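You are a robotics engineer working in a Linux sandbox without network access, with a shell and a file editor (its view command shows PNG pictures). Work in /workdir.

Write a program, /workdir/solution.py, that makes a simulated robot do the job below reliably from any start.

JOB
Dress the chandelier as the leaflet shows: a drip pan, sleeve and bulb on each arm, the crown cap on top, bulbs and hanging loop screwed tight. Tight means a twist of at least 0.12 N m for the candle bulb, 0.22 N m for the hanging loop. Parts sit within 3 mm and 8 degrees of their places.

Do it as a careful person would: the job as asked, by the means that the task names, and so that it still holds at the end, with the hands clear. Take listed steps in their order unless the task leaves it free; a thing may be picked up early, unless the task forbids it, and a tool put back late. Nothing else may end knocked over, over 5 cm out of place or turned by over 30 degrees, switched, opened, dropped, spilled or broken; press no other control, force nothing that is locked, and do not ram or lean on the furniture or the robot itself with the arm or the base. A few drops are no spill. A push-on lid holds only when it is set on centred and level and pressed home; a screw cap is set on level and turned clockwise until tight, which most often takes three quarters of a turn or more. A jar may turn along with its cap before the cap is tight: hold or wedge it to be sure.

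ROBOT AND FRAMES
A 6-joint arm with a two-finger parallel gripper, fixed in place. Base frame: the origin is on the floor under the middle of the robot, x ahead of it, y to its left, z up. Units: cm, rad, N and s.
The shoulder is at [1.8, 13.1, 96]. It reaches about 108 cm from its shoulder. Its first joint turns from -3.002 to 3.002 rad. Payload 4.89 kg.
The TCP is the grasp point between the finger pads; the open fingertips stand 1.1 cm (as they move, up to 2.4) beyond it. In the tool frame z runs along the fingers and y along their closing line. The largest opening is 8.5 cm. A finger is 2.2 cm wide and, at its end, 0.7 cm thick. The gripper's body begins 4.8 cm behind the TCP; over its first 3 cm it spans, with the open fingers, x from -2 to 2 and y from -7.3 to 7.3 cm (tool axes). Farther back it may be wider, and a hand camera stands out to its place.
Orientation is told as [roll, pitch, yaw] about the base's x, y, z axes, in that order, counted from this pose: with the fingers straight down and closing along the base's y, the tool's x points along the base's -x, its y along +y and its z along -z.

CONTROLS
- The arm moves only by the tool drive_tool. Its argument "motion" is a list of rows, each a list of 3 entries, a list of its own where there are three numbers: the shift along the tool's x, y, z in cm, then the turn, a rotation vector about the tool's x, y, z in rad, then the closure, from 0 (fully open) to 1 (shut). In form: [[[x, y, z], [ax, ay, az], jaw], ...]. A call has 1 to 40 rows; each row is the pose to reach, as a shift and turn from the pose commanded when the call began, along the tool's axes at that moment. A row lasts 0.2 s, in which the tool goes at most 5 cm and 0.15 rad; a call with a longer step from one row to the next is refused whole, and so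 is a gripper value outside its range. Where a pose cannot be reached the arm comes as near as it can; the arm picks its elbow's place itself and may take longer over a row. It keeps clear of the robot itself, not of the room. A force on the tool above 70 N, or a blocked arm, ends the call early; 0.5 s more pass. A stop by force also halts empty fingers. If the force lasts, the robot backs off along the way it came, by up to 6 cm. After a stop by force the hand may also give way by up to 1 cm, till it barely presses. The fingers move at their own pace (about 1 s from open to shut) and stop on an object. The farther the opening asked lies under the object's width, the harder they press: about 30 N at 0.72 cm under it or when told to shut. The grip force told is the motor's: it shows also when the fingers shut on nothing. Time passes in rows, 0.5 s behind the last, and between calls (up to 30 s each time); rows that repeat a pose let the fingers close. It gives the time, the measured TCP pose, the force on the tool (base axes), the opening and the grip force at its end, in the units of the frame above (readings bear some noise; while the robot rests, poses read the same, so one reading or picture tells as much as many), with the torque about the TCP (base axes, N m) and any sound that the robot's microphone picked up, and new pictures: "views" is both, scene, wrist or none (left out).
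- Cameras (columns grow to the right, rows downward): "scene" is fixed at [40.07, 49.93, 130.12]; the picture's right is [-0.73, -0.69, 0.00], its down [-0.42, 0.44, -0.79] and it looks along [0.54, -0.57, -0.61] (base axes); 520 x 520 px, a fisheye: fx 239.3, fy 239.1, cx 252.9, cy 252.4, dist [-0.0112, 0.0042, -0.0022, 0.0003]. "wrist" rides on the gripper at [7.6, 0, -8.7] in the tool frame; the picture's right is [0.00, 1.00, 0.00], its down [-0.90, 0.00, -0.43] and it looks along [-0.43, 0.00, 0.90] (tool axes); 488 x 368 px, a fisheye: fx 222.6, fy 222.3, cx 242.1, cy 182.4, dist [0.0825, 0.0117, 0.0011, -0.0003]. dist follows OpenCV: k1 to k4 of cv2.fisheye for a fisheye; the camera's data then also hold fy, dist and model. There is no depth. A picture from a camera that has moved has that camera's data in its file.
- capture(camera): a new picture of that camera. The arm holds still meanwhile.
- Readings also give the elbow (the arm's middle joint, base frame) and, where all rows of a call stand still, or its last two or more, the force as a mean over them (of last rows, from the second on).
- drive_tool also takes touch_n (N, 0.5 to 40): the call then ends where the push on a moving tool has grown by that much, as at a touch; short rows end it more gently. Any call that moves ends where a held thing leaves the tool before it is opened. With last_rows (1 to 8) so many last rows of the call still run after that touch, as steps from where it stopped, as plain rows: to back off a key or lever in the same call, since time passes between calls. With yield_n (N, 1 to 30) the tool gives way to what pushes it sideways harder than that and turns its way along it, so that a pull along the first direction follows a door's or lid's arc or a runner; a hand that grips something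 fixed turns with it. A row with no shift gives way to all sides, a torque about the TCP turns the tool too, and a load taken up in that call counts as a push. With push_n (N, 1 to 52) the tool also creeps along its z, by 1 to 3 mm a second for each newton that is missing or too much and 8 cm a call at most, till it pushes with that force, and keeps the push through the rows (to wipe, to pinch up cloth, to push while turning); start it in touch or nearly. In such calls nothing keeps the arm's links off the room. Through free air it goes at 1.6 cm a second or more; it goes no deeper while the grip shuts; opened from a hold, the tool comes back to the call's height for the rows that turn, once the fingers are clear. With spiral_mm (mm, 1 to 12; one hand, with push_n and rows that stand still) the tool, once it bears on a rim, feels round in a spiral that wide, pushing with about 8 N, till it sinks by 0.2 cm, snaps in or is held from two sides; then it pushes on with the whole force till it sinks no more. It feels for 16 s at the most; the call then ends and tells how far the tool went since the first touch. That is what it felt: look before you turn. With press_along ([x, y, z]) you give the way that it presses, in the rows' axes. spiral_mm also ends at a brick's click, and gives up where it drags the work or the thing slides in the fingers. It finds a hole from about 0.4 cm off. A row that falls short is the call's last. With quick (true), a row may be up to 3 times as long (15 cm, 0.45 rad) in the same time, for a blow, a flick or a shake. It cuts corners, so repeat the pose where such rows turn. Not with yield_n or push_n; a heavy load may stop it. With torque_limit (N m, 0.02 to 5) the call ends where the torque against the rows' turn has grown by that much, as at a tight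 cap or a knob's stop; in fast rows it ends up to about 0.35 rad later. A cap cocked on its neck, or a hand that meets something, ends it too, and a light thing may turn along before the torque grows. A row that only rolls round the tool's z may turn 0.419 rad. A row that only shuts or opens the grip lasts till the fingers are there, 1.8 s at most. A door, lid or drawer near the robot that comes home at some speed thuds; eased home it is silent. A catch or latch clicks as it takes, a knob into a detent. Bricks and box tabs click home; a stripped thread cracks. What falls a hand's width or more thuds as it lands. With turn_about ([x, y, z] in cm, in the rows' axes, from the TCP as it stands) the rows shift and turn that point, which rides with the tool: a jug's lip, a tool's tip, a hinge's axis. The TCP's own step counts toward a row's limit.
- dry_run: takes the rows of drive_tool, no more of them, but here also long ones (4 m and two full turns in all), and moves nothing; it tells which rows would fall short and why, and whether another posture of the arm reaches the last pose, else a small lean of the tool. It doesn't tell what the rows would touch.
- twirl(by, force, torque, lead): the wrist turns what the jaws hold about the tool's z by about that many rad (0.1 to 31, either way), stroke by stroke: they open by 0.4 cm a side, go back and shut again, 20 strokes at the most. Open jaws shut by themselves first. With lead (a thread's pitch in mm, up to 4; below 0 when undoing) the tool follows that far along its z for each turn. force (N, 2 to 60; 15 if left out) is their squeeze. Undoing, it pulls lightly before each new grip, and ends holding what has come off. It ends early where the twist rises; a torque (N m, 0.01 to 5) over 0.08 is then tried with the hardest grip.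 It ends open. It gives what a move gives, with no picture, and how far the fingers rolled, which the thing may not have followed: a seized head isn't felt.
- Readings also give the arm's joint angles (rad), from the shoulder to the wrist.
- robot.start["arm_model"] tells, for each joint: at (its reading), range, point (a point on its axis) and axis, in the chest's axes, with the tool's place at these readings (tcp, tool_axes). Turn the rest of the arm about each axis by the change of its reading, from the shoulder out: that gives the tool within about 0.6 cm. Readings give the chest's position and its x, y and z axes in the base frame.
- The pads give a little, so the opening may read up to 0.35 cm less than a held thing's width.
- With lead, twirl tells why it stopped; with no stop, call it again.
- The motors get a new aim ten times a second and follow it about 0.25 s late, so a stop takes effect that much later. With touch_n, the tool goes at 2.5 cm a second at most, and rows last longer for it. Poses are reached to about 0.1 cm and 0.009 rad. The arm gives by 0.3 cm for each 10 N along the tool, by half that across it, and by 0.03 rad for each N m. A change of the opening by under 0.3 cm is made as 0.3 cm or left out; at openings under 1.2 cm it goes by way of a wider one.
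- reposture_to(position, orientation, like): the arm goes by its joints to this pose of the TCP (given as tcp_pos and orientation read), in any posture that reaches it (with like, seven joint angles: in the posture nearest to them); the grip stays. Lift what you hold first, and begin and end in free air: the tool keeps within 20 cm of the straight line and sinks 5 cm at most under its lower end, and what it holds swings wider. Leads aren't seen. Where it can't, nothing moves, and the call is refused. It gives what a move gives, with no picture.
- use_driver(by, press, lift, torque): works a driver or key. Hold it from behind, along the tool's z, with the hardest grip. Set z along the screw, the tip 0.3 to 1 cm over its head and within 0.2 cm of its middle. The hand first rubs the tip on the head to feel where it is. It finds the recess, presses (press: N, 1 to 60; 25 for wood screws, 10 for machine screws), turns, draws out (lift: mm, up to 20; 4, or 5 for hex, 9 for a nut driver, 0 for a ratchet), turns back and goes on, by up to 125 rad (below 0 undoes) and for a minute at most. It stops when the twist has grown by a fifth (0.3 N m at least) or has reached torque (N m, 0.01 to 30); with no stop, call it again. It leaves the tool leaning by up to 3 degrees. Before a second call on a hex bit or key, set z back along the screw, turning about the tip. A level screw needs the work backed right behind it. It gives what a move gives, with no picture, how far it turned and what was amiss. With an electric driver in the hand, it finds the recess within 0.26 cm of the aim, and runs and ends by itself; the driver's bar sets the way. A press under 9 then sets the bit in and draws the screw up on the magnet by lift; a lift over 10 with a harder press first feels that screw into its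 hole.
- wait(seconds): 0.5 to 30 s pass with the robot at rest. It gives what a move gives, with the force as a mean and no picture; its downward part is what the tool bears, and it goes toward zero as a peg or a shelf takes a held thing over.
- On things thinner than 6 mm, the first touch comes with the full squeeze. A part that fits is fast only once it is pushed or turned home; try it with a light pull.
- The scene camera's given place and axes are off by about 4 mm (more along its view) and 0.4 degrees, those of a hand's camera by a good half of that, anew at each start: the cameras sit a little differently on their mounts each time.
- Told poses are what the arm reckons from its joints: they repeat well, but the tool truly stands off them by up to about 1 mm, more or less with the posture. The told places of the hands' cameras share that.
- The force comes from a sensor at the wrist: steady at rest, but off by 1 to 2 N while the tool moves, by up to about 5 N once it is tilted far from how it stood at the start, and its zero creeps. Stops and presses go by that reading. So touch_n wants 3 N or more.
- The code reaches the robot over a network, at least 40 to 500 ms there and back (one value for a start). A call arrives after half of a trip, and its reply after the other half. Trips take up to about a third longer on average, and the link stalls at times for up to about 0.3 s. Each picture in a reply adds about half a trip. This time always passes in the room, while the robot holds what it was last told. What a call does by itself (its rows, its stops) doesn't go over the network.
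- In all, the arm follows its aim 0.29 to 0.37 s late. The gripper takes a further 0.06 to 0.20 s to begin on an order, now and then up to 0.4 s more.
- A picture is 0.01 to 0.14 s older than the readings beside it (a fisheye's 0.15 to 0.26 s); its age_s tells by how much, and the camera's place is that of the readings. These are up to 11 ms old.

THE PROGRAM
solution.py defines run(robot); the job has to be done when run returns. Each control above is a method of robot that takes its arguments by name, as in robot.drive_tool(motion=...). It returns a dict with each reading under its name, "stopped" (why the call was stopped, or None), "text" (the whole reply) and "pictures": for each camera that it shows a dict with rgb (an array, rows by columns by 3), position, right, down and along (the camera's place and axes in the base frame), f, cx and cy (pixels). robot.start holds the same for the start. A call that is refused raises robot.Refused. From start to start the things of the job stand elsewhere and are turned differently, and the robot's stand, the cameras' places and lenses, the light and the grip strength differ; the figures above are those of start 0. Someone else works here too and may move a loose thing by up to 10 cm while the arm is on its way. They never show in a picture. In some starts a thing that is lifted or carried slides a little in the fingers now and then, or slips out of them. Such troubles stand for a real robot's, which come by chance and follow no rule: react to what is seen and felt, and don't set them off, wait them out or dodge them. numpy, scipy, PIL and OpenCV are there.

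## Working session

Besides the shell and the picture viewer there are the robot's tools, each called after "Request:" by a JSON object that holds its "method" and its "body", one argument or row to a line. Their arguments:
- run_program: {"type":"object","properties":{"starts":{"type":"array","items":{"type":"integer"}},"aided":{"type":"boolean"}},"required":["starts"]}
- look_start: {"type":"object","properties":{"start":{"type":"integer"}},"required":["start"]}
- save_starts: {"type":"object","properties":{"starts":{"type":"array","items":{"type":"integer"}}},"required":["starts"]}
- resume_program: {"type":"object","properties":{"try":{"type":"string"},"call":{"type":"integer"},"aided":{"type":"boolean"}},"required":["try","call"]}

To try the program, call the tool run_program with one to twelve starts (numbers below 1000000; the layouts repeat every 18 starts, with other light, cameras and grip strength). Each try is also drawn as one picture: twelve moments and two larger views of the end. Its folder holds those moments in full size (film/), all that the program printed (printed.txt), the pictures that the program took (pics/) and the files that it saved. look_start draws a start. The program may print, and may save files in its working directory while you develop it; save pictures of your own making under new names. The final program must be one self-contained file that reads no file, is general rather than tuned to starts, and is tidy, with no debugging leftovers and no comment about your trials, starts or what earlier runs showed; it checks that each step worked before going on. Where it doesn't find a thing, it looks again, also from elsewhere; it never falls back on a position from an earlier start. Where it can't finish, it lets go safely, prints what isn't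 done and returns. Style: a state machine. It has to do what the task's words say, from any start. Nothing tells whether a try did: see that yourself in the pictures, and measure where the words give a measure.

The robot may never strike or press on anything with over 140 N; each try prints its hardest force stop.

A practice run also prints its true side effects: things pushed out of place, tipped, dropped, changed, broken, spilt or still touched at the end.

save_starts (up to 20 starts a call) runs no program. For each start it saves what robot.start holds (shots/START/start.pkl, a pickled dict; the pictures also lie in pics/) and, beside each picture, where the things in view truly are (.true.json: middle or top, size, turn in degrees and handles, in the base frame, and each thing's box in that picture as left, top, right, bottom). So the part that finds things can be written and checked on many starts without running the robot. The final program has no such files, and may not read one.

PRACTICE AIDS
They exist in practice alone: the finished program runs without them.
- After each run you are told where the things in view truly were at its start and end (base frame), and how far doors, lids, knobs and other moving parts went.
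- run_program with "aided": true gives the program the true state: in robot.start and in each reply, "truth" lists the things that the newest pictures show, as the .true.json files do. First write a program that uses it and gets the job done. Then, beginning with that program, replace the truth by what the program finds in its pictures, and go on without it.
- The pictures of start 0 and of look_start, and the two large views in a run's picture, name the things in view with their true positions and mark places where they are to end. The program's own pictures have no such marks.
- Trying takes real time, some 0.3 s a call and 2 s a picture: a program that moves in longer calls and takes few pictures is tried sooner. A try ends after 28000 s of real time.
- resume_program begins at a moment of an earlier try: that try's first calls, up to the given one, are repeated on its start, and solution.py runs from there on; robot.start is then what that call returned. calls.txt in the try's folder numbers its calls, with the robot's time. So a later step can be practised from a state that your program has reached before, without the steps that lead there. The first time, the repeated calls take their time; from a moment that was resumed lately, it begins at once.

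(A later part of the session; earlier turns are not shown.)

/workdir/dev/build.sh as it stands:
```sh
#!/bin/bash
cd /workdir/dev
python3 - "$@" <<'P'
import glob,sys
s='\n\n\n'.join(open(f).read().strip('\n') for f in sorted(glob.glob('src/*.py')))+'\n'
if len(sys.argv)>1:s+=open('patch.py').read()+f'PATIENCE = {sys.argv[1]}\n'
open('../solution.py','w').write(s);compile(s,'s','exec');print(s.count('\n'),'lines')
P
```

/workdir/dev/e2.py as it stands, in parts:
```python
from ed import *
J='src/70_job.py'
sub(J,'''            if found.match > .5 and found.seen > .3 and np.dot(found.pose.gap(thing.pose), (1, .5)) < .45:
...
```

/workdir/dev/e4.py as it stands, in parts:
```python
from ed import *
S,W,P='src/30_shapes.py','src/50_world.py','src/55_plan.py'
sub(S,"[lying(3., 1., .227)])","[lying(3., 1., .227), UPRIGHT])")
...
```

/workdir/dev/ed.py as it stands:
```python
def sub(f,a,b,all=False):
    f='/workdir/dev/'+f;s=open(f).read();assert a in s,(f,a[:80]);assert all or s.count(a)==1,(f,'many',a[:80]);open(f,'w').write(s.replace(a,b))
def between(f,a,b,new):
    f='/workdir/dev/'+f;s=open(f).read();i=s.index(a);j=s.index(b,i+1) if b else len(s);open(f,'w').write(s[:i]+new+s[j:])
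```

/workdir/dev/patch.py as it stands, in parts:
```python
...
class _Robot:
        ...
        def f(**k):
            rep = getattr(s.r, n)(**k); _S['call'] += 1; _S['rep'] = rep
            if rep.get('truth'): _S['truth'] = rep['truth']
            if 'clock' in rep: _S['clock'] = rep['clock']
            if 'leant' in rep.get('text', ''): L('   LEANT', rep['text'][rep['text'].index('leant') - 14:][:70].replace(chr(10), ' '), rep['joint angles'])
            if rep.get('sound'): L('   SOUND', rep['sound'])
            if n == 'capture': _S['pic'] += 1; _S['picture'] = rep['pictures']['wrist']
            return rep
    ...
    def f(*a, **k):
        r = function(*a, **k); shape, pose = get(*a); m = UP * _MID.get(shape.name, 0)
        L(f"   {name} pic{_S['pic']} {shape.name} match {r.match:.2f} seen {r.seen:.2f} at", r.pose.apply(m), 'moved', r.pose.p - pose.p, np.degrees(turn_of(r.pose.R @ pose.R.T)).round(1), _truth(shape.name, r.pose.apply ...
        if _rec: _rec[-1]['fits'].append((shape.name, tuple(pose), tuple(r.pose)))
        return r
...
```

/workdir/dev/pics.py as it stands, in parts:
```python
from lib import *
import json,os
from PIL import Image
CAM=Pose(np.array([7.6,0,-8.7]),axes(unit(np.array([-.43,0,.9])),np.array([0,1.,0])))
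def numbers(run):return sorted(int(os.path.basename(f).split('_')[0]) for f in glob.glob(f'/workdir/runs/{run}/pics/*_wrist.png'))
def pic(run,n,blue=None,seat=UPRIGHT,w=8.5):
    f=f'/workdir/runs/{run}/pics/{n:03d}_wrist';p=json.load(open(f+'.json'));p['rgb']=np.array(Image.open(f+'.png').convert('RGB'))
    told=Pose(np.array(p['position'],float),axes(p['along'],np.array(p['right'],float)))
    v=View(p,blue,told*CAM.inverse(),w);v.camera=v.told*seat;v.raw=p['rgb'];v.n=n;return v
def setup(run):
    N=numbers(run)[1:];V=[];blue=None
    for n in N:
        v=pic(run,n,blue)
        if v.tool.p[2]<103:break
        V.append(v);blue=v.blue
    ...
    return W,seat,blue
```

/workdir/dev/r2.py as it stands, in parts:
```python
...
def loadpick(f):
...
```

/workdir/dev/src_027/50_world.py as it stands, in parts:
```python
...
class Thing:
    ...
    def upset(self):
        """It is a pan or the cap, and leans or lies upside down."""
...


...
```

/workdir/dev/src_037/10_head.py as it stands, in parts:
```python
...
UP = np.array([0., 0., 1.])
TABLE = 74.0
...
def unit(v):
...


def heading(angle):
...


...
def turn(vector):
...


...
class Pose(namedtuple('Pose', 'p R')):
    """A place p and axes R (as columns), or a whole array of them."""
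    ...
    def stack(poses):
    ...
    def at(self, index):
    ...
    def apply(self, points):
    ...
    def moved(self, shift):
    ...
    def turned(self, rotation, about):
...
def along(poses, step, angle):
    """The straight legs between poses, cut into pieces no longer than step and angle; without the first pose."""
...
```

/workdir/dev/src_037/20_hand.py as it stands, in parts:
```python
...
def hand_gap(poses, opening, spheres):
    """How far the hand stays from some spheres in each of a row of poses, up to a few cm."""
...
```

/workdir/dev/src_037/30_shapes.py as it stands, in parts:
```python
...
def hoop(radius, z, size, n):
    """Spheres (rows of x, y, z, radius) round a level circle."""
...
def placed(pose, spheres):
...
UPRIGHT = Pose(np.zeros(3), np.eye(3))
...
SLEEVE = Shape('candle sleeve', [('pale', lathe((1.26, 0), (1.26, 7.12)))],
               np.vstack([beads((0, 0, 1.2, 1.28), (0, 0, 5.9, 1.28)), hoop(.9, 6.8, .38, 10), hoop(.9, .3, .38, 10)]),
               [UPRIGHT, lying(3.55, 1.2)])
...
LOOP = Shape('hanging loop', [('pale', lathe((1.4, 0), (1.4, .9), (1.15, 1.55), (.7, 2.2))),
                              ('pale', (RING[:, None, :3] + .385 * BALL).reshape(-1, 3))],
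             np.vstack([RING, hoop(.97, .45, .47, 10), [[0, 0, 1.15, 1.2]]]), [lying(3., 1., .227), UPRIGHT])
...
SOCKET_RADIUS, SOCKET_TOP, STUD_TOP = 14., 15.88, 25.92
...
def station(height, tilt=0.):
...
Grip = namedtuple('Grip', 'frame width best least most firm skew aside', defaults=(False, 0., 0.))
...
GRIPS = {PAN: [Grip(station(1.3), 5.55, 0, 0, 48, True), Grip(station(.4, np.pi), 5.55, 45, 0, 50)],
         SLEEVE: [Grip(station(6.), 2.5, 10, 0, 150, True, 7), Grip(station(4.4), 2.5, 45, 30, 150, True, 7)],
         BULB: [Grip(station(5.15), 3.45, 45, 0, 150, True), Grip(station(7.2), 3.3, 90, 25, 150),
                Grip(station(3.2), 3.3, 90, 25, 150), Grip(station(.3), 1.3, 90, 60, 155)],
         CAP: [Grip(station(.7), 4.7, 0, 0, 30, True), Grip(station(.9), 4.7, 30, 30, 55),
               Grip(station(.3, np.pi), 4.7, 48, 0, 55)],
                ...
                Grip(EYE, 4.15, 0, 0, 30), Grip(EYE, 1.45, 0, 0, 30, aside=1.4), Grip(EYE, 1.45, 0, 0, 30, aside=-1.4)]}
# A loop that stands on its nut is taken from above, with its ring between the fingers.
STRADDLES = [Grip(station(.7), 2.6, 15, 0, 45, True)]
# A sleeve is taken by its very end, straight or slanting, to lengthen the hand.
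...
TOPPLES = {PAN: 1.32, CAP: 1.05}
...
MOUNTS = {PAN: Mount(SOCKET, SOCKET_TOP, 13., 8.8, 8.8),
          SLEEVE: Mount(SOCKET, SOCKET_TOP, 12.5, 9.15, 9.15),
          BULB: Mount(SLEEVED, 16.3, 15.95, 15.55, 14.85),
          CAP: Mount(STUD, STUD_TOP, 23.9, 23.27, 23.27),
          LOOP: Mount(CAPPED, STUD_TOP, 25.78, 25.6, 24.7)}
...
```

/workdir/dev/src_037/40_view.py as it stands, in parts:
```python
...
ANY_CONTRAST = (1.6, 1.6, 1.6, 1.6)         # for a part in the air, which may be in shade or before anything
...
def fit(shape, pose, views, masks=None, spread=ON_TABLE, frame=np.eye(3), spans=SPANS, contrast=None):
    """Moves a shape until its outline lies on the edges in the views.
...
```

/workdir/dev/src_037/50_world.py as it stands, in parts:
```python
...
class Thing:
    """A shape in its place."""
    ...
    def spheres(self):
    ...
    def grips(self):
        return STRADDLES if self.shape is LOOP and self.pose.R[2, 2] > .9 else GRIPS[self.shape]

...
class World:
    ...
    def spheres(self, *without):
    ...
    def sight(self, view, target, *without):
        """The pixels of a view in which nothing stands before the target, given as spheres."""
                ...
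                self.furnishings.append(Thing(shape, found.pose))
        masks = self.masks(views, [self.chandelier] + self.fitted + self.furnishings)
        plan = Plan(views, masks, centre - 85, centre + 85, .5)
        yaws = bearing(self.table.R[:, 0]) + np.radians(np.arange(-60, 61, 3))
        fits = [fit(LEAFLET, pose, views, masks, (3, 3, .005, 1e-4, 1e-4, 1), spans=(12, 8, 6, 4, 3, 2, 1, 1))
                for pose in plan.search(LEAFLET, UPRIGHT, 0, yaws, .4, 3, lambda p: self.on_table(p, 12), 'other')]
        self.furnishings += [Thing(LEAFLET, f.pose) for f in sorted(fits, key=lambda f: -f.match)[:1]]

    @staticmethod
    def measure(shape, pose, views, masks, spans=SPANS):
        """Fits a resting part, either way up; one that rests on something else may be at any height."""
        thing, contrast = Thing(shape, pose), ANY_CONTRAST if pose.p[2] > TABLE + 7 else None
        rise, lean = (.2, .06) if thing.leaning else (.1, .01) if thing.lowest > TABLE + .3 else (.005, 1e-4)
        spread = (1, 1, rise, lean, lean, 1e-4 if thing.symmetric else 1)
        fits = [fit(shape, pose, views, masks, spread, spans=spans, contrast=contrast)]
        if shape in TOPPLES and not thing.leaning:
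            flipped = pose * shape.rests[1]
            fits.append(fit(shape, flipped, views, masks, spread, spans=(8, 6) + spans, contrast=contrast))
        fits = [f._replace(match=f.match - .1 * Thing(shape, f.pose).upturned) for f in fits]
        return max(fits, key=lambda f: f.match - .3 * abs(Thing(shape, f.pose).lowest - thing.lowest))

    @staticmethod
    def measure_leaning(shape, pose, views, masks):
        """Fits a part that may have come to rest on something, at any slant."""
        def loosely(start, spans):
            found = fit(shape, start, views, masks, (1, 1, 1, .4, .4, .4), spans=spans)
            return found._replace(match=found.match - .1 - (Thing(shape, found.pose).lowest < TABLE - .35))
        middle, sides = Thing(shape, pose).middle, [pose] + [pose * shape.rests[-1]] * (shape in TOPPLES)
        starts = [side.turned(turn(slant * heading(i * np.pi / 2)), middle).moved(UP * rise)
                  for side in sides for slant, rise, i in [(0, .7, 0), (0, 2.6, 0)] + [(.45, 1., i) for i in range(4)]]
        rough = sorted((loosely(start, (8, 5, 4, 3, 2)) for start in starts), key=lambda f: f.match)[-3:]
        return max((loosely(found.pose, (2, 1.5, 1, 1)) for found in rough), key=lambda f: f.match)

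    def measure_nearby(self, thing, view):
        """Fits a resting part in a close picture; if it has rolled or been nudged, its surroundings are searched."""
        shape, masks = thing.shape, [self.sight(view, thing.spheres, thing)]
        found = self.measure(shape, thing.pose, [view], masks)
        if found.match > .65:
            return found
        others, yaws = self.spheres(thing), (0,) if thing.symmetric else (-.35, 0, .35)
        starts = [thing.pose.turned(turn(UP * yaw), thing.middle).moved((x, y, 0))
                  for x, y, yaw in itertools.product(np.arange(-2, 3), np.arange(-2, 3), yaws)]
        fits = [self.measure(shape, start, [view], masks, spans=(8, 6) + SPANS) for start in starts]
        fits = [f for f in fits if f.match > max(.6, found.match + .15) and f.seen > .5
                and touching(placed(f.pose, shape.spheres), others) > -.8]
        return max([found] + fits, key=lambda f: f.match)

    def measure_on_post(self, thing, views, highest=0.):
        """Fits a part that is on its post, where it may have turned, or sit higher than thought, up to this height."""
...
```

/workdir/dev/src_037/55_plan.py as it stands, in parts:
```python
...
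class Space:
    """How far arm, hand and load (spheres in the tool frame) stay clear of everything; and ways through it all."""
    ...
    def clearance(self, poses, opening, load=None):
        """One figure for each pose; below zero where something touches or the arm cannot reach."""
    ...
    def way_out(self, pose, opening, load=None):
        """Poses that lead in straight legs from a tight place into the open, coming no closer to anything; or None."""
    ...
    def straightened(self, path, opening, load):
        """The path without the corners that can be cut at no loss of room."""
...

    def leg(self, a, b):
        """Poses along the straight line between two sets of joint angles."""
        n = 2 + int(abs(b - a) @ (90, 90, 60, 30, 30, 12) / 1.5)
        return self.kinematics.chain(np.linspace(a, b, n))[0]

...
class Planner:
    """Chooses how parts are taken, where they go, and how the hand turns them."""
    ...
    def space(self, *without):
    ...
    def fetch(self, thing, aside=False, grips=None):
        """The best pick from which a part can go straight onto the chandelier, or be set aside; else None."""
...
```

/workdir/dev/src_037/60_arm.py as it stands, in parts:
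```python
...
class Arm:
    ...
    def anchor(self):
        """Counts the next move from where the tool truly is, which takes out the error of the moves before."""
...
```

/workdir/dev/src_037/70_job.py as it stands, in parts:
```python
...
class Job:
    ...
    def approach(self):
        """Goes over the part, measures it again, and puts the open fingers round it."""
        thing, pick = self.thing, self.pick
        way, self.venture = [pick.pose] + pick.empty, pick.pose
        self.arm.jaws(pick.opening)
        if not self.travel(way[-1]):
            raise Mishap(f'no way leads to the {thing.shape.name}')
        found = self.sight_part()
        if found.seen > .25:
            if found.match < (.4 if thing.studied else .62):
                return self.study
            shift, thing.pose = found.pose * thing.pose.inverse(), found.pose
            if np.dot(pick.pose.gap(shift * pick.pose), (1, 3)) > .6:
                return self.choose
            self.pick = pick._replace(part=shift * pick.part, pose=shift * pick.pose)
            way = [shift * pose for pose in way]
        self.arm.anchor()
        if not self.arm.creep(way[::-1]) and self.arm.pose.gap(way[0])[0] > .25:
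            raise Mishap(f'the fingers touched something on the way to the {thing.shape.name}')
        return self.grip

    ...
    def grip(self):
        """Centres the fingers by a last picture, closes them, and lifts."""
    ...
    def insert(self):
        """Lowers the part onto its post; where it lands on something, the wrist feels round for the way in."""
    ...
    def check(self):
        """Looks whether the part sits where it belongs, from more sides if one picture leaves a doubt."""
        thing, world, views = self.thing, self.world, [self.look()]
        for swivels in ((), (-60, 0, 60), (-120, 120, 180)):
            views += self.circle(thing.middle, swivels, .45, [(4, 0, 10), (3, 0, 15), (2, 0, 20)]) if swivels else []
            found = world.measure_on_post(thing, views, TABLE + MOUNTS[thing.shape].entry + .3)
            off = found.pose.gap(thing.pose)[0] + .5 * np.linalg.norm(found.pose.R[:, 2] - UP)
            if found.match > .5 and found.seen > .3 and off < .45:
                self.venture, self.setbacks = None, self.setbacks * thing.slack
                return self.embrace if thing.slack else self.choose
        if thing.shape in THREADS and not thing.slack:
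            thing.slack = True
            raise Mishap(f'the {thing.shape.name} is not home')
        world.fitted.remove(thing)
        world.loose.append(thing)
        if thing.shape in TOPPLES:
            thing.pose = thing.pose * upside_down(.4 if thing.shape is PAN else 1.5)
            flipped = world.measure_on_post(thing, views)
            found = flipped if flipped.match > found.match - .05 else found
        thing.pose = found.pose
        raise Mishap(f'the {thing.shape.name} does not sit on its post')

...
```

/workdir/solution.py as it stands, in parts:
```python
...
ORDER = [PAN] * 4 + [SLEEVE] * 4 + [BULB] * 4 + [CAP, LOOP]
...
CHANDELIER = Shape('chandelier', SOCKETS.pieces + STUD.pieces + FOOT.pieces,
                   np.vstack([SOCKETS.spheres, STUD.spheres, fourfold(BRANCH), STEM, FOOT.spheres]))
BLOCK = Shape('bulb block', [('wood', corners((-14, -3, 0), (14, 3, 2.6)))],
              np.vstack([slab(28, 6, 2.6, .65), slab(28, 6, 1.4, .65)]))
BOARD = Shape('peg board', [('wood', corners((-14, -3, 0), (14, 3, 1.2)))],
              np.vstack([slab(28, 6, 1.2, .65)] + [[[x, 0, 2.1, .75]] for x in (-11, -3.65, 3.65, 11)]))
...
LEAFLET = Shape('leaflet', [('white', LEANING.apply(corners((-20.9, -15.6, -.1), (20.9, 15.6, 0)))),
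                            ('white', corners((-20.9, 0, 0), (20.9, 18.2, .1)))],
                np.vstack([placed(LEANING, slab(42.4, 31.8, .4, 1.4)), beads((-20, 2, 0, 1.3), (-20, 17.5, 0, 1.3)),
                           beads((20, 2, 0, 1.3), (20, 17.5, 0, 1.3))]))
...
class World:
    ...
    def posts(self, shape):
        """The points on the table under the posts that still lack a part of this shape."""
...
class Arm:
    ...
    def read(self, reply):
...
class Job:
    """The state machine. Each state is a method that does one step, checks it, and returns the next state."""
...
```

```bash
cd /workdir/dev; cat > r5.py <<'E'
from r2 import *
MODE=sys.argv[1]
OPT=dict(eval(sys.argv[2])) if len(sys.argv)>2 else {}
BRIM=hoop(OPT.get('r',1.0),OPT.get('z',7.),OPT.get('s',.36),20)
def wriggle(self, pose, opening, load, need):
    need+=OPT.get('need',0)
    chance, paths, worst, room = self.world.chance, [[pose]], np.array([self.ROOMY]), np.zeros(1)
    for count in range(90):
        parent = chance.integers(len(paths), size=250)
        ends = Pose.stack([path[-1] for path in paths]).at(parent)
        size = np.clip(OPT.get('a',.3) + OPT.get('b',1)*room[parent], OPT.get('a',.3), min(.3 + .02 * count, 1.))[:, None]
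        lever = ends.R[:, :, 2] * chance.choice([0, 0, 12, 24], (250, 1))
        swings = turn(chance.normal(size=(250, 3)) * .02 * size * (count > 3 or load is None))
        shifts = unit(chance.normal((0, 0, .3), 1, (250, 3))) * np.minimum(size, .8) * chance.choice([.3, 1], (250, 1))
        poses = Pose(ends.p - lever + shifts, swings) * Pose(lever, ends.R)
        clear, away = self.clearance(poses, opening, load), np.linalg.norm(poses.p - pose.p, axis=1)
        worst = np.minimum(worst[parent], clear)
        score = clear + worst + OPT.get('away',.1) * away + .03 * poses.p[:, 2] + chance.normal(0, OPT.get('noise',.05), 250)
        best = [i for i in np.argsort(-score)[:25] if clear[i] >= need]
        if not best:
            return None
        paths, worst, room = [paths[parent[i]] + [poses.at(i)] for i in best], worst[best], clear[best]
        if clear[best[0]] >= self.FREE + .2 and away[best[0]] >= 5:
            return self.straightened(paths[0], opening, load)[1:]
    return None
if MODE!='A':Space.wriggle=wriggle
res=[];t0=time.time()
for s in (122,14,32,50):
    fs=sorted(glob.glob(f'/workdir/runs/038_start{s}/pick*.pkl'),key=lambda f:int(f.split('pick')[-1][:-4]))
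    W,K,pose,op,empty,laden=loadpick(fs[-1])
    t=min(W.loose,key=lambda t:np.linalg.norm(t.middle-(92.4,-19,78.3)))
    for seed in range(4):
        W.chance=np.random.default_rng(seed)
        S=Space(K,W)
        if MODE=='C':
            S.spheres=np.vstack([S.spheres,placed(t.pose,BRIM)]);S.tree,S.radii=cKDTree(S.spheres[:,:3]),np.append(S.spheres[:,3],0)
        way=S.way_out(pose,op)
        if not way:res.append((np.nan,np.nan));continue
        P=Pose.stack([pose]+along([pose]+way,.1,.01))
        res.append((hand_gap(P,op,placed(t.pose,dense)).min(),Space(K,W,t).clearance(P,op).min()))
r=np.array(res);print(MODE,OPT,'fail',np.isnan(r[:,0]).sum(),'true',np.round(r[:,0],2),'\n   rest',np.round(r[:,1],2),'t %.1f'%((time.time()-t0)/16))
E
export OMP_NUM_THREADS=1 OPENBLAS_NUM_THREADS=1; (python3 r5.py A; python3 r5.py B ) & (python3 r5.py C "dict(need=-.1)"; python3 r5.py C "dict(need=-.1,away=.2)"); wait
```

```text
A {} fail 0 true [-0.13 -0.19 -0.04 -0.04 -0.11 -0.04  0.   -0.07 -0.03 -0.13 -0.04 -0.12 -0.07 -0.04 -0.02 -0.02] 
   rest [-0.07  0.03  0.01  0.    0.   -0.06  0.04  0.01  0.01  0.04  0.02  0.04 -0.    0.07  0.06  0.02] t 0.9
C {'need': -0.1} fail 15 true [ nan  nan  nan  nan  nan  nan  nan  nan  nan  nan  nan  nan  nan 0.13  nan  nan] 
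   rest [ nan  nan  nan  nan  nan  nan  nan  nan  nan  nan  nan  nan  nan 0.05  nan  nan] t 2.2
B {} fail 7 true [ 0.02  0.03   nan -0.03  0.02  0.    0.02   nan   nan -0.01  0.01  0.     nan   nan   nan   nan] 
   rest [0.07 0.06  nan 0.06 0.1  0.1  0.06  nan  nan 0.09 0.09 0.09  nan  nan  nan  nan] t 2.0
C {'need': -0.1, 'away': 0.2} fail 3 true [0.07 0.1  0.08  nan 0.06 0.09  nan 0.16 0.16 0.13 0.14 0.06 0.06 0.15  nan 0.08] 
   rest [ 0.04  0.02 -0.03   nan -0.03  0.05   nan  0.03  0.03  0.02 -0.01  0.05  0.    0.04   nan  0.02] t 1.8
```

```bash
cd /workdir/dev; cat > r6.py <<'E'
from r2 import *
OPT=dict(eval(sys.argv[1])) if len(sys.argv)>1 else {}
BRIM=hoop(1.05,6.91,.27,24)
def eased(self, path, opening, part):
    chance, poses = self.world.chance, Pose.stack(path[:1] + along(path, .25, .02))
    def pinch(poses):
        flat = Pose(poses.p.reshape(-1, 3), poses.R.reshape(-1, 3, 3))
        room = np.minimum(self.clearance(flat, opening), hand_gap(flat, opening, part) - OPT.get('m',.2))
        return np.exp(-room / OPT.get('T',.08)).reshape(poses.p.shape[:-1])
    n = len(poses.p); now = pinch(poses)
    for size in np.geomspace(OPT.get('s0',.25), OPT.get('s1',.04), OPT.get('N',60)):
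        k=OPT.get('k',20)
        at = chance.choice(n, (k, 1), p=now / now.sum()) + chance.normal(0, 2, (k, 1))
        bump = np.exp(-((np.arange(n) - at) / chance.uniform(2, 8, (k, 1))) ** 2) * np.minimum(np.minimum(np.arange(n), np.arange(n)[::-1]) / 3, 1)
        move = bump[..., None] * chance.normal(0, size, (k, 1, 6)) * (1, 1, 1, .1, .1, .1)
        bent = Pose(poses.p + move[..., :3], turn(move[..., 3:].reshape(-1, 3)).reshape(k, n, 3, 3) @ poses.R)
        cost = pinch(bent)
        steps = np.linalg.norm(np.diff(bent.p, axis=1), axis=2).max(1)
        best = (cost.sum(1) + 1e9 * (steps > .4)).argmin()
        if cost[best].sum() < now.sum() and steps[best]<=.4:
            poses, now = bent.at(best), cost[best]
    return [poses.at(i) for i in range(n)]
res=[];t0=time.time()
for s in (122,14,32,50):
    fs=sorted(glob.glob(f'/workdir/runs/038_start{s}/pick*.pkl'),key=lambda f:int(f.split('pick')[-1][:-4]))
    W,K,pose,op,empty,laden=loadpick(fs[-1]);op=OPT.get('op',op)
    t=min(W.loose,key=lambda t:np.linalg.norm(t.middle-(92.4,-19,78.3)))
    for seed in range(2):
        W.chance=np.random.default_rng(seed)
        way=eased(Space(K,W,t),[pose]+empty,op,np.vstack([t.spheres,placed(t.pose,BRIM)]))
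        P=Pose.stack([pose]+along(way,.1,.01))
        a,b=hand_gap(P,op,placed(t.pose,dense)),Space(K,W,t).clearance(P,op)
        res.append((a.min(),b.min(),a[8:].min(),len(way)))
r=np.array(res);print(OPT,'true',np.round(r[:,0],2),np.round(r[:,2],2),'\n   rest',np.round(r[:,1],2),r[:,3],'t %.1f'%((time.time()-t0)/8))
E
export OMP_NUM_THREADS=1 OPENBLAS_NUM_THREADS=1; (python3 r6.py; python3 r6.py "dict(N=150)" ) & (python3 r6.py "dict(m=.3)"; python3 r6.py "dict(s0=.4,s1=.08,N=100,k=12)"); wait
```

```text
{} true [0.14 0.16 0.23 0.23 0.24 0.24 0.15 0.13] [0.14 0.16 0.24 0.24 0.27 0.27 0.15 0.13] 
   rest [-0.03 -0.02  0.04  0.06  0.06  0.08 -0.05 -0.04] [32. 32. 44. 44. 36. 36. 35. 35.] t 4.3
{'m': 0.3} true [0.22 0.21 0.23 0.23 0.24 0.24 0.23 0.24] [0.22 0.21 0.24 0.25 0.28 0.28 0.23 0.26] 
   rest [-0.06 -0.07  0.04 -0.03  0.05  0.04 -0.08 -0.08] [32. 32. 44. 44. 36. 36. 35. 35.] t 4.5
{'s0': 0.4, 's1': 0.08, 'N': 100, 'k': 12} true [0.13 0.16 0.23 0.23 0.24 0.24 0.15 0.14] [0.13 0.16 0.24 0.23 0.27 0.25 0.15 0.14] 
   rest [-0.06 -0.05  0.03  0.05  0.06  0.06 -0.08 -0.06] [32. 32. 44. 44. 36. 36. 35. 35.] t 4.4
{'N': 150} true [0.19 0.18 0.23 0.23 0.24 0.22 0.13 0.14] [0.19 0.18 0.24 0.24 0.28 0.22 0.13 0.14] 
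   rest [-0.06 -0.02  0.05  0.04  0.1   0.1  -0.05 -0.05] [32. 32. 44. 44. 36. 36. 35. 35.] t 11.2
```

```bash
cd /workdir/dev; cat > /tmp/e.py <<'E'
import sys;sys.path.insert(0,'/workdir/dev')
from ed import *
sub('src/55_plan.py','''    def leg(self, a, b):''','''    def eased(self, path, opening, thing):
        """A tight path bent, between its ends, to leave most room; more of it round a part that a touch may upset."""
        chance, poses = self.world.chance, Pose.stack(path[:1] + along(path, .25, .02))
        part = np.vstack([thing.spheres, np.insert(thing.pose.apply(thing.shape.pieces[0][1]), 3, 0, axis=1)])
        places = np.arange(len(poses.p))
        freedom = np.minimum(np.minimum(places, places[::-1]) / 3, 1)

        def pinch(ways):
            row = Pose(ways.p.reshape(-1, 3), ways.R.reshape(-1, 3, 3))
            room = np.minimum(self.clearance(row, opening), hand_gap(row, opening, part) - .25)
            return np.exp(-room / .08).reshape(ways.p.shape[:-1])
        now = pinch(poses)
        if now.max() < .2:
            return path
        for size in np.geomspace(.25, .04, 80):
            middles = chance.choice(places, (20, 1), p=now / now.sum()) + chance.normal(0, 2, (20, 1))
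            bumps = np.exp(-((places - middles) / chance.uniform(2, 8, (20, 1))) ** 2) * freedom
            shifts, swings = bumps[..., None] * chance.normal(0, size, (2, 20, 1, 3))
            bent = Pose(poses.p + shifts, turn(swings.reshape(-1, 3) / 10).reshape(20, -1, 3, 3) @ poses.R)
            cost = np.where(np.linalg.norm(np.diff(bent.p, axis=1), axis=2).max(1)[:, None] < .4, pinch(bent), np.inf)
            best = cost.sum(1).argmin()
            if cost[best].sum() < now.sum():
                poses, now = bent.at(best), cost[best]
        return [poses.at(i) for i in places]

    def leg(self, a, b):''')
sub('src/70_job.py','''            way = [shift * pose for pose in way]
        self.arm.anchor()
''','''            way = [shift * pose for pose in way]
        way = self.planner.space(thing).eased(way, pick.opening, thing)
        self.arm.anchor()
''')
between('src/50_world.py','''    @staticmethod
    def measure_leaning''','''    def measure_nearby''','''    @staticmethod
    def measure_freely(shape, starts, views, masks):
        """The best fit, at any slant, from some rough starts."""
        def loosely(start, spans):
            contrast = ANY_CONTRAST if start.p[2] > TABLE + 7 else None
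            found = fit(shape, start, views, masks, (1, 1, 1, .4, .4, .4), spans=spans, contrast=contrast)
            return found._replace(match=found.match - .1 - (Thing(shape, found.pose).lowest < TABLE - .35))
        rough = sorted((loosely(start, (8, 5, 4, 3, 2)) for start in starts), key=lambda f: f.match)[-3:]
        return max((loosely(found.pose, (2, 1.5, 1, 1)) for found in rough), key=lambda f: f.match)

    def measure_leaning(self, shape, pose, views, masks):
        """Fits a part that may have come to rest on something."""
        middle, sides = Thing(shape, pose).middle, [pose] + [pose * shape.rests[-1]] * (shape in TOPPLES)
        starts = [side.turned(turn(slant * heading(i * np.pi / 2)), middle).moved(UP * rise)
                  for side in sides for slant, rise, i in [(0, .7, 0), (0, 2.6, 0)] + [(.45, 1., i) for i in range(4)]]
        return self.measure_freely(shape, starts, views, masks)

    def measure_askew(self, thing, views):
        """Fits a part that may hang askew on the top of its post."""
        shape, top = thing.shape, np.append(thing.pose.p[:2], TABLE + MOUNTS[thing.shape].entry - .1)
        masks = [self.sight(view, placed(UPRIGHT.moved(top), shape.spheres), thing) for view in views]
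        starts = [Pose(top, turn(.33 * heading(i * np.pi / 3)) @ turn(UP * k * np.pi / 6))
                  for i in range(6) for k in range(6 if shape is LOOP else 1)]
        return self.measure_freely(shape, starts, views, masks)

''')
sub('src/70_job.py','''        world.fitted.remove(thing)
        world.loose.append(thing)
''','''        found = max(found, world.measure_askew(thing, views), key=lambda f: f.match)
        world.fitted.remove(thing)
        world.loose.append(thing)
''')
sub('src/30_shapes.py','''# A loop that stands on its nut is taken from above, with its ring between the fingers.
STRADDLES = [Grip(station(.7), 2.6, 15, 0, 45, True)]''','''# A loop that stands on its nut is taken from above, with its ring between the fingers; on the stud also from the side.
STRADDLES = [Grip(station(.7), 2.6, 15, 0, 45, True), GRIPS[LOOP][0]]''')
sub('src/50_world.py',"self.shape is LOOP and self.pose.R[2, 2] > .9 else","self.shape is LOOP and self.pose.R[2, 2] > .8 else")
E
python3 /tmp/e.py; cat > r7.py <<'E'
from pics import *
from r2 import loadpick,dense
run='037_start123'
W,seat,blue=setup(run)
V=[pic(run,n,blue,seat,4.2) for n in (819,825,827,829,832,835)]
t=Thing(LOOP,UPRIGHT.moved(W.chandelier.pose.p+UP*25.6));W.fitted.append(t)
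for views in (V,V[:4],V[1:],V[:2]):
    t0=time.time();f=W.measure_on_post(t,views,TABLE+STUD_TOP+.3);h=W.measure_askew(t,views)
    print('upright %.2f askew %.2f'%(f.match,h.match),h.pose.p-W.chandelier.pose.p,h.pose.R[:,2],h.pose.R[:,0],'%.1f s'%(time.time()-t0))
t.pose=W.measure_askew(t,V).pose;W.fitted.remove(t);W.loose=[t]
K=loadpick('/workdir/runs/038_start122/pick75.pkl')[1]
P=Planner(K,W);base=t.pose
for a in range(0,360,45):
  for yaw in (0,.8,1.6):
    t.pose=base.turned(turn(UP*np.radians(a)),base.p)*Pose(np.zeros(3),turn(UP*yaw))
    p=P.fetch(t);q=p or P.fetch(t,True)
    print(a,yaw,'fit' if p else 'aside',q and ('%.1f'%q.cost,q.grip.best,q.pitch,q.opening))
E
cat > r8.py <<'E'
from r2 import *
for s in (122,14,32,50):
  for f in sorted(glob.glob(f'/workdir/runs/038_start{s}/pick*.pkl'),key=lambda f:int(f.split('pick')[-1][:-4])):
    W,K,pose,op,empty,laden=loadpick(f)
    t=min(W.loose,key=lambda t:np.linalg.norm(t.spheres[:,:3]-pose.apply(UP*1.5),axis=1).min());S=Space(K,W,t)
    t0=time.time();way=S.eased([pose]+empty,op,t);dt=time.time()-t0
    own=placed(t.pose,dense) if t.shape is SLEEVE else t.spheres
    o=[]
    for w in ([pose]+empty,way):
        P=Pose.stack([pose]+along(w,.1,.01));o+=[hand_gap(P,op,own).min(),S.clearance(P,op).min()]
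    print(s,t.shape.name,op,np.round(o,2),len(empty)+1,len(way),'%.1f s'%dt)
E
export OMP_NUM_THREADS=1 OPENBLAS_NUM_THREADS=1; python3 r7.py > /tmp/o7 2>&1 & python3 r8.py; wait; cat /tmp/o7
```

```text
122 hanging loop 4.4 [0.7  0.84 0.7  0.84] 3 3 0.0 s
122 candle bulb 5.1 [1.08 0.81 1.08 0.81] 3 3 0.0 s
122 candle bulb 3.1 [0.56 0.27 0.56 0.27] 3 3 0.0 s
122 candle sleeve 3.2 [-0.12  0.08  0.19 -0.03] 5 32 5.1 s
14 hanging loop 4.4 [0.7  0.84 0.7  0.84] 3 3 0.0 s
14 candle bulb 5.1 [1.08 0.78 1.08 0.78] 3 3 0.0 s
14 candle bulb 3.1 [0.55 0.28 0.55 0.28] 3 3 0.0 s
14 candle sleeve 3.2 [-0.06  0.07  0.23  0.07] 11 44 7.7 s
32 hanging loop 4.4 [0.7  0.84 0.7  0.84] 3 3 0.0 s
32 candle bulb 5.1 [1.08 0.77 1.08 0.77] 3 3 0.0 s
32 candle bulb 2.0 [0.13 0.4  0.13 0.24] 3 39 6.7 s
32 candle sleeve 3.2 [-0.04 -0.08  0.24  0.08] 7 36 5.6 s
50 hanging loop 4.4 [0.7  0.84 0.7  0.84] 3 3 0.0 s
50 candle bulb 5.1 [1.09 0.78 1.09 0.78] 3 3 0.0 s
50 candle bulb 3.1 [0.56 0.26 0.56 0.26] 3 3 0.0 s
50 candle sleeve 3.2 [-0.03  0.02  0.16 -0.09] 6 35 5.3 s
upright 0.36 askew 0.64 [-0.071  0.111 25.913] [ 0.405 -0.092  0.91 ] [ 0.566  0.807 -0.17 ] 2.1 s
upright 0.41 askew 0.64 [-0.051  0.101 25.905] [ 0.399 -0.089  0.913] [ 0.579  0.796 -0.176] 1.4 s
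upright 0.44 askew 0.72 [-0.064  0.099 25.933] [ 0.403 -0.087  0.911] [ 0.569  0.804 -0.174] 1.7 s
upright 0.26 askew 0.41 [-0.147  0.129 25.822] [ 0.385 -0.138  0.913] [ 0.689  0.701 -0.184] 0.7 s
0 0 fit ('1.4', 68, np.float64(70.0), 4.4)
0 0.8 fit ('1.4', 68, np.float64(70.0), 4.4)
0 1.6 fit ('0.6', 15, np.float64(10.0), 4.4)
45 0 fit ('1.3', 68, np.float64(70.0), 4.4)
45 0.8 fit ('1.3', 68, np.float64(70.0), 4.4)
45 1.6 fit ('0.6', 15, np.float64(20.0), 4.4)
90 0 fit ('1.4', 68, np.float64(80.0), 4.4)
90 0.8 fit ('1.3', 68, np.float64(70.0), 4.4)
90 1.6 fit ('0.6', 15, np.float64(20.0), 4.4)
135 0 fit ('3.8', 68, np.float64(-60.0001760276928), 4.4)
135 0.8 fit ('2.9', 68, np.float64(60.38904565637247), 4.4)
135 1.6 fit ('0.5', 15, np.float64(10.0), 4.4)
180 0 fit ('1.2', 68, np.float64(70.0), 4.4)
180 0.8 fit ('1.8', 68, np.float64(68.2138751003372), 4.4)
180 1.6 fit ('0.6', 15, np.float64(20.0), 4.4)
225 0 fit ('1.2', 68, np.float64(70.0), 4.4)
225 0.8 fit ('1.3', 68, np.float64(70.0), 4.4)
225 1.6 fit ('0.6', 15, np.float64(20.0), 4.4)
270 0 fit ('1.3', 68, np.float64(70.0), 4.4)
270 0.8 fit ('1.4', 68, np.float64(80.0), 4.4)
270 1.6 fit ('0.6', 15, np.float64(10.0), 4.4)
315 0 fit ('1.3', 68, np.float64(70.0), 4.4)
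315 0.8 fit ('1.5', 68, np.float64(70.0), 4.4)
315 1.6 fit ('0.6', 15, np.float64(10.0), 4.4)
```

```bash
cd /workdir/dev; cat > q12.py <<'E'
from pics import *
W,seat,blue=setup(sys.argv[1])
P=lambda p:f'Pose(np.array({p.p.tolist()}), np.array({p.R.tolist()}))'
names={BLOCK:'BLOCK',BOARD:'BOARD',LEAFLET:'LEAFLET'}
open('patch5.py','w').write(f'''
_init = Job.__init__
def init(self, robot):
    _init(self, robot); W = self.world
    W.chandelier = Thing(CHANDELIER, {P(W.chandelier.pose)})
    self.seat = {P(seat)}; self.blue = np.float32({blue.tolist()})
    W.table, W.half = {P(W.table)}, np.array({W.half.tolist()})
    W.furnishings = [{', '.join(f'Thing({names[t.shape]}, {P(t.pose)})' for t in W.furnishings)}]
    for shape in ORDER:
        t = Thing(shape, UPRIGHT.moved(W.posts(shape)[0] + UP * (MOUNTS[shape].home if shape is not LOOP else MOUNTS[shape].rest))); t.slack = shape is LOOP; W.fitted.append(t)
    self.arm.closure = 1 - self.arm.opening / 8.5
    robot.start = dict(robot.start); robot.start.setdefault('pictures', {{}})
    first = [self.choose]; survey = self.survey
    def once():
        self.survey = survey
        return self.choose
    self.survey = once
Job.__init__ = init
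''')
E
python3 q12.py 037_start123; ./build.sh 6 && cat patch5.py >> ../solution.py; python3 -c "compile(open('/workdir/solution.py').read(),'s','exec')"
```

```text
1889 lines
```

Request:
{"method": "resume_program", "body": {
  "try": "037_start123",
  "call": 756,
  "aided": true
}}

```text
start 123: the program ran to its end; ended at 3261 s after 182 calls; force stops 0; side effects: none; picture: runs/040_start123/film.png
truly, at the start (base frame, cm): drip pan middle [39.2, 2.3, 74.8], turned -153.0 degrees; candle sleeve middle [42.1, -21.7, 77.5], turned -25.0 degrees; drip pan middle [52.1, -5.0, 74.8], turned -134.0 degrees; candle sleeve middle [60.6, -9.1, 77.5], turned 151.0 degrees; drip pan middle [40.3, -9.3, 74.8], turned 155.0 degrees; candle sleeve middle [49.9, -32.5, 77.5], turned -26.0 degrees; drip pan middle [59.6, -63.5, 74.8], turned 67.0 degrees; candle sleeve middle [61.0, -30.1, 78.7], turned 163.0 degrees; crown cap middle [50.4, -64.8, 74.7], turned 150.0 degrees; candle bulb middle [67.3, -50.4, 75.7], turned -132.0 degrees; candle bulb middle [73.9, -50.3, 75.7], turned 148.0 degrees; candle bulb middle [43.7, -78.0, 75.7], turned -29.0 degrees; candle bulb middle [41.0, -57.7, 75.7], turned -87.0 degrees; hanging loop middle [48.1, -56.4, 75.0], turned -111.0 degrees
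truly, at the end (base frame, cm): drip pan middle [46.5, -59.9, 83.6], turned -125.0 degrees; candle sleeve middle [46.5, -40.1, 86.7], turned 144.0 degrees; drip pan middle [46.6, -40.1, 83.6], turned -137.0 degrees; candle sleeve middle [66.4, -40.1, 86.7], turned -39.0 degrees; drip pan middle [66.4, -59.9, 83.6], turned 147.0 degrees; candle sleeve middle [46.7, -59.9, 86.7], turned 172.0 degrees; drip pan middle [66.5, -40.1, 83.6], turned 95.0 degrees; candle sleeve middle [66.4, -59.9, 86.7], turned 14.0 degrees; crown cap middle [56.5, -49.9, 98.0], turned -35.0 degrees; candle bulb middle [66.4, -40.1, 93.7], turned 99.0 degrees; candle bulb middle [46.6, -59.9, 93.7], turned 134.0 degrees; candle bulb middle [66.4, -59.9, 93.7], turned 137.0 degrees; candle bulb middle [46.6, -40.1, 93.7], turned -100.0 degrees; hanging loop middle [56.5, -50.0, 101.7], turned 46.0 degrees; peg board middle [54.0, -27.5, 75.3], turned -90.0 degrees; bulb block middle [59.6, -79.0, 75.3], turned -107.0 degrees
check: the hanging loop does not sit on its post
```

```bash
cd /workdir/runs; grep -v "^   #" 040_start123/log.txt | cut -c1-220 | head -60; grep -A14 "== approach" 040_start123/log.txt | cut -c1-200 | head -40; cd ../dev; ./build.sh 1; cat >> ../solution.py <<'E'
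_ch = Job.choose
def choose(self):
    if _S.get('done'): return None
    r = _ch(self)
    if self.pick and np.linalg.norm(self.thing.middle - (92.4, -19, 78.3)) < 1: _S['done'] = True
    return r
Job.choose = choose
E
```

```text
== choose call 0 clock 0  fitted 14 
== check call 0 clock 0 hanging loop fitted 14 
   post pic1 hanging loop match 0.29 seen 1.00 at [ 56.59 -49.97 102.51] moved [ 0.01  0.08 -0.09] [0.6 0.  6.6] T[57.7, -50.3, 102.5] 54.0 25 d=[ 1.11 -0.33 -0.01]
   post pic4 hanging loop match 0.35 seen 4.00 at [ 56.61 -50.   102.78] moved [0.02 0.04 0.18] [0.5 0.1 5. ] T[57.7, -50.3, 102.5] 54.0 25 d=[ 1.09 -0.3  -0.28]
   post pic6 hanging loop match 0.38 seen 6.00 at [ 56.63 -50.   102.91] moved [0.1  0.05 0.31] [ 0.4 -1.   7.6] T[57.7, -50.3, 102.5] 54.0 25 d=[ 1.07 -0.3  -0.41]
!! MISHAP check Mishap('the hanging loop does not sit on its post')
== recover call 15 clock 2648.6 hanging loop fitted 13 
== survey call 15 clock 2648.6 hanging loop fitted 13 
   seat [-0.07  0.12  0.28] [-0.89  0.42  3.  ] chandelier [ 56.59 -50.02  74.  ] loose 1 pics 16 awkward []
== choose call 36 clock 2697.1 hanging loop fitted 13 
== approach call 36 clock 2697.1 hanging loop fitted 13 
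   pick aside=False cost 1.5 h 0.7 w 2.6 pitch 80 open 4.4 at [ 57.8  -50.24 102.52]
   near pic17 hanging loop match 0.58 seen 1.00 at [ 58.13 -50.33 102.49] moved [0.36 0.08 0.02] [ 0.3  0.6 -7.7] T[57.7, -50.3, 102.5] 54.0 25 d=[-0.43  0.03  0.01]
== study call 41 clock 2716.6 hanging loop fitted 13 
   studied [ 57.73 -50.2  102.63] 24.0 T[57.7, -50.3, 102.5] 54.0 25 d=[-0.04 -0.1  -0.16]
== choose call 53 clock 2764.1 hanging loop fitted 13 
== approach call 53 clock 2764.1 hanging loop fitted 13 
   pick aside=False cost 1.4 h 0.7 w 2.6 pitch 70 open 4.4 at [ 57.74 -50.2  102.66]
   near pic23 hanging loop match 0.58 seen 1.00 at [ 57.96 -50.23 102.48] moved [ 0.28  0.13 -0.15] [ 0.5 -0.1 -6.6] T[57.7, -50.3, 102.5] 54.0 25 d=[-0.26 -0.07  0.02]
== choose call 57 clock 2780.0 hanging loop fitted 13 
== approach call 57 clock 2780.0 hanging loop fitted 13 
   pick aside=False cost 1.5 h 0.7 w 2.6 pitch 80 open 4.4 at [ 57.97 -50.23 102.51]
   near pic24 hanging loop match 0.57 seen 1.00 at [ 58.32 -50.54 102.54] moved [ 0.35 -0.29  0.07] [-1.   0.8 -3.4] T[57.7, -50.3, 102.5] 54.0 25 d=[-0.62  0.24 -0.04]
== choose call 60 clock 2788.2 hanging loop fitted 13 
== approach call 60 clock 2788.2 hanging loop fitted 13 
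   pick aside=False cost 1.2 h 0.7 w 2.6 pitch 70 open 4.4 at [ 58.34 -50.55 102.57]
   near pic25 hanging loop match 0.58 seen 1.00 at [ 58.23 -50.38 102.44] moved [ 0.01  0.24 -0.13] [ 0.1 -1.5 -3.7] T[57.7, -50.3, 102.5] 54.0 25 d=[-0.53  0.08  0.06]
== grip call 64 clock 2799.5 hanging loop fitted 13 
   near pic26 hanging loop match 0.69 seen 0.71 at [ 57.81 -50.33 102.55] moved [-0.43  0.03  0.11] [-1.2  0.7 -1.9] T[57.7, -50.3, 102.5] 54.0 25 d=[-0.11  0.03 -0.05]
== carry call 68 clock 2807.0 hanging loop fitted 13 
== align call 69 clock 2812.3 hanging loop fitted 13 
   hand pic27 hanging loop match 0.64 seen 0.19 at [ 59.77 -51.18 105.62] moved [-0.01  0.02  0.06] [-0.1 -0.1 -0. ] T[59.7, -51.1, 105.5] 45.0 5 d=[-0.07  0.08 -0.12]
== insert call 71 clock 2814.4 hanging loop fitted 13 
== check call 76 clock 2826.8 hanging loop fitted 14 
   post pic28 hanging loop match 0.57 seen 1.00 at [ 56.62 -49.99 102.67] moved [0.07 0.08 0.07] [ 0.9 -0.8  8.5] T[56.5, -50.0, 102.6] 48.0 0 d=[-0.12 -0.01 -0.07]
== embrace call 77 clock 2826.8 hanging loop fitted 14 
   post pic30 hanging loop match 0.84 seen 2.00 at [ 56.53 -49.91 102.65] moved [-0.04  0.14  0.04] [ 0.5 -0.4 18. ] T[56.5, -50.0, 102.6] 48.0 0 d=[-0.03 -0.09 -0.05]
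== stroke call 86 clock 2863.6 hanging loop fitted 14 turns 0.00 arc 137 tilt 0
== stroke call 93 clock 2897.5 hanging loop fitted 14 turns 0.76 arc 137 tilt 0
== stroke call 100 clock 2928.8 hanging loop fitted 14 turns 1.26 arc 137 tilt 0
== stroke call 107 clock 2959.4 hanging loop fitted 14 turns 1.76 arc 137 tilt 0
== stroke call 114 clock 2990.2 hanging loop fitted 14 turns 2.26 arc 137 tilt 0
== stroke call 121 clock 3021.0 hanging loop fitted 14 turns 2.76 arc 137 tilt 0
== stroke call 128 clock 3052.0 hanging loop fitted 14 turns 3.26 arc 137 tilt 0
== stroke call 135 clock 3083.3 hanging loop fitted 14 turns 3.76 arc 137 tilt 0
== stroke call 142 clock 3113.8 hanging loop fitted 14 turns 4.26 arc 137 tilt 0
== stroke call 149 clock 3144.6 hanging loop fitted 14 turns 4.76 arc 137 tilt 0
== stroke call 156 clock 3175.1 hanging loop fitted 14 turns 5.26 arc 137 tilt 0
== stroke call 163 clock 3205.9 hanging loop fitted 14 turns 5.76 arc 137 tilt 0
   TIGHT turns 6.01
== check call 177 clock 3237.7 hanging loop fitted 14 
   post pic31 hanging loop match 0.75 seen 1.00 at [ 56.54 -49.99 101.73] moved [-0.12 -0.03  0.03] [-1.1  0.5 -0.1] T[56.5, -50.0, 101.7] 46.0 0 d=[-0.04 -0.01 -0.03]
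== choose call 178 clock 3237.7 hanging loop fitted 14 
== finish call 178 clock 3237.7  fitted 14 
== approach call 36 clock 2697.1 hanging loop fitted 13 
   pick aside=False cost 1.5 h 0.7 w 2.6 pitch 80 open 4.4 at [ 57.8  -50.24 102.52]
   #37 n3 [ 47.93 -62.2  109.08] e [-0.02 -0.03  0.08] [-8  1 -6] F [ 0.6 -2.2  1.9] T [0.27 0.12 0.03] w 4.4 0.1 
   #38 n12 [ 43.47 -55.62 116.04] e [ 0.01 -0.05 -0.04] [0 0 0] F [ 1.  -2.2  1.8] T [0.3  0.16 0.03] w 4.4 0.1 
   #39 n39 [ 51.53 -54.39 105.17] e [0.05 0.01 0.06] [3 1 4] F [-0.5 -1.2  0.1] T [0.06 0.03 0.09] w 4.4 0.0 
   #40 n15 [ 52.01 -49.45 104.39] e [0.05 0.03 0.08] [ 2 -3 -4] F [-1.2 -0.5 -0.6] T [-0.04 -0.06  0.02] w 4.4 0.1 
   near pic17 hanging loop match 0.58 seen 1.00 at [ 58.13 -50.33 102.49] moved [0.36 0.08 0.02] [ 0.3  0.6 -7.7] T[57.7, -50.3, 102.5] 54.0 25 d=[-0.43  0.03  0.01]
== study call 41 clock 2716.6 hanging loop fitted 13 
   #43 n39 [ 52.71 -47.24 111.3 ] e [-0.05  0.   -0.05] [ 0 -3  1] F [ 0.6 -1.7  1.3] T [0.2  0.18 0.07] w 4.4 0.1 
   #44 n36 [ 44.33 -36.6  126.62] e [-0.03 -0.07 -0.04] [ 0 -3  8] F [ 1.2 -2.   1.5] T [ 0.29  0.11 -0.03] w 4.4 0.1 
   #45 n29 [ 58.85 -50.33 112.61] e [ 0.   -0.   -0.05] [ 2 -3  7] F [ 0.8 -1.6  2. ] T [0.23 0.06 0.  ] w 4.4 0.0 
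   #47 n39 [ 58.06 -49.35 112.7 ] e [-0.02 -0.02  0.02] [ 0  8 -2] F [ 1.4 -1.3  1. ] T [ 0.22  0.19 -0.01] w 4.4 0.1 
   #48 n2 [ 57.96 -49.2  112.69] e [-0.02  0.01  0.03] [-3  4 -1] F [ 1.3 -1.   0.8] T [ 0.18  0.2  -0.02] w 4.4 0.0 
   #50 n22 [ 56.76 -50.06 112.61] e [-0.02 -0.   -0.05] [-3 -4 -3] F [ 0.6 -1.5  1. ] T [0.18 0.16 0.04] w 4.4 0.1 
   #52 n38 [ 57.53 -51.26 112.72] e [-0.01 -0.01  0.06] [5 2 2] F [ 0.4 -2.6  2.3] T [0.23 0.13 0.05] w 4.4 0.3 
--
== approach call 53 clock 2764.1 hanging loop fitted 13 
   pick aside=False cost 1.4 h 0.7 w 2.6 pitch 70 open 4.4 at [ 57.74 -50.2  102.66]
   #54 n3 [ 57.53 -51.26 112.71] e [-0.01 -0.01  0.05] [5 2 2] F [ 0.4 -2.6  2. ] T [0.24 0.13 0.06] w 4.4 0.0 
   #55 n39 [ 55.44 -53.61 107.47] e [-0.01  0.   -0.05] [-1  0  1] F [-0.3 -1.8  1.3] T [0.11 0.14 0.1 ] w 4.4 0.1 
   #56 n25 [ 52.24 -50.58 105.42] e [ 0.08  0.03 -0.02] [ 3 -2 -2] F [-0.9 -1.4  0.6] T [0.05 0.08 0.08] w 4.4 0.1 
   near pic23 hanging loop match 0.58 seen 1.00 at [ 57.96 -50.23 102.48] moved [ 0.28  0.13 -0.15] [ 0.5 -0.1 -6.6] T[57.7, -50.3, 102.5] 54.0 25 d=[-0.26 -0.07  0.02]
== choose call 57 clock 2780.0 hanging loop fitted 13 
== approach call 57 clock 2780.0 hanging loop fitted 13 
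   pick aside=False cost 1.5 h 0.7 w 2.6 pitch 80 open 4.4 at [ 57.97 -50.23 102.51]
   #58 n3 [ 52.24 -50.57 105.42] e [ 0.08  0.04 -0.02] [ 3 -2  1] F [-0.9 -1.2  0.6] T [0.03 0.09 0.06] w 4.4 0.0 
   #59 n27 [ 52.56 -47.81 104.23] e [-0.03 -0.01 -0.04] [-5  5  2] F [-0.8  0.6 -1.2] T [-0.19 -0.11 -0.07] w 4.4 0.2 
   near pic24 hanging loop match 0.57 seen 1.00 at [ 58.32 -50.54 102.54] moved [ 0.35 -0.29  0.07] [-1.   0.8 -3.4] T[57.7, -50.3, 102.5] 54.0 25 d=[-0.62  0.24 -0.04]
== choose call 60 clock 2788.2 hanging loop fitted 13 
== approach call 60 clock 2788.2 hanging loop fitted 13 
   pick aside=False cost 1.2 h 0.7 w 2.6 pitch 70 open 4.4 at [ 58.34 -50.55 102.57]
   #61 n3 [ 52.56 -47.82 104.24] e [-0.03 -0.02 -0.03] [-5  5  2] F [-0.6  0.3 -1.4] T [-0.16 -0.11 -0.05] w 4.4 0.1 
   #62 n18 [ 53.12 -49.97 105.08] e [-0.04  0.    0.02] [-1 -2 -6] F [-0.6 -0.9 -0.5] T [ 0.01 -0.01  0.04] w 4.4 0.1 
   near pic25 hanging loop match 0.58 seen 1.00 at [ 58.23 -50.38 102.44] moved [ 0.01  0.24 -0.13] [ 0.1 -1.5 -3.7] T[57.7, -50.3, 102.5] 54.0 25 d=[-0.53  0.08  0.06]
   #64 n17 touch_ [ 56.67 -49.87 101.43] e [-0.04  0.06 -0.01] [ 0 -4  3] F [-1.2 -0.7 -0.1] T [-0.02 -0.04  0.05] w 4.4 0.1 
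== grip call 64 clock 2799.5 hanging loop fitted 13 
   near pic26 hanging loop match 0.69 seen 0.71 at [ 57.81 -50.33 102.55] moved [-0.43  0.03  0.11] [-1.2  0.7 -1.9] T[57.7, -50.3, 102.5] 54.0 25 d=[-0.11  0.03 -0.05]
   #66 n7 touch_ [ 56.35 -49.91 101.61] e [ 0.05 -0.06  0.05] [8 4 4] F [-0.3 -0.6 -0.4] T [-0.01  0.03  0.03] w 4.4 0.0 
   #67 n3 [ 56.32 -50.   101.6 ] e [ 0.02 -0.15  0.04] [5 6 2] F [-0.8 -3.6 -0.4] T [-0.06  0.02  0.01] w 2.52 18.3 
   #68 n13 touch_ [ 56.39 -49.94 107.19] e [ 0.09 -0.09  0.03] [6 5 1] F [-0.8 -0.8 -1.3] T [ 0.01 -0.03  0.03] w 2.52 18.2 
1889 lines
```

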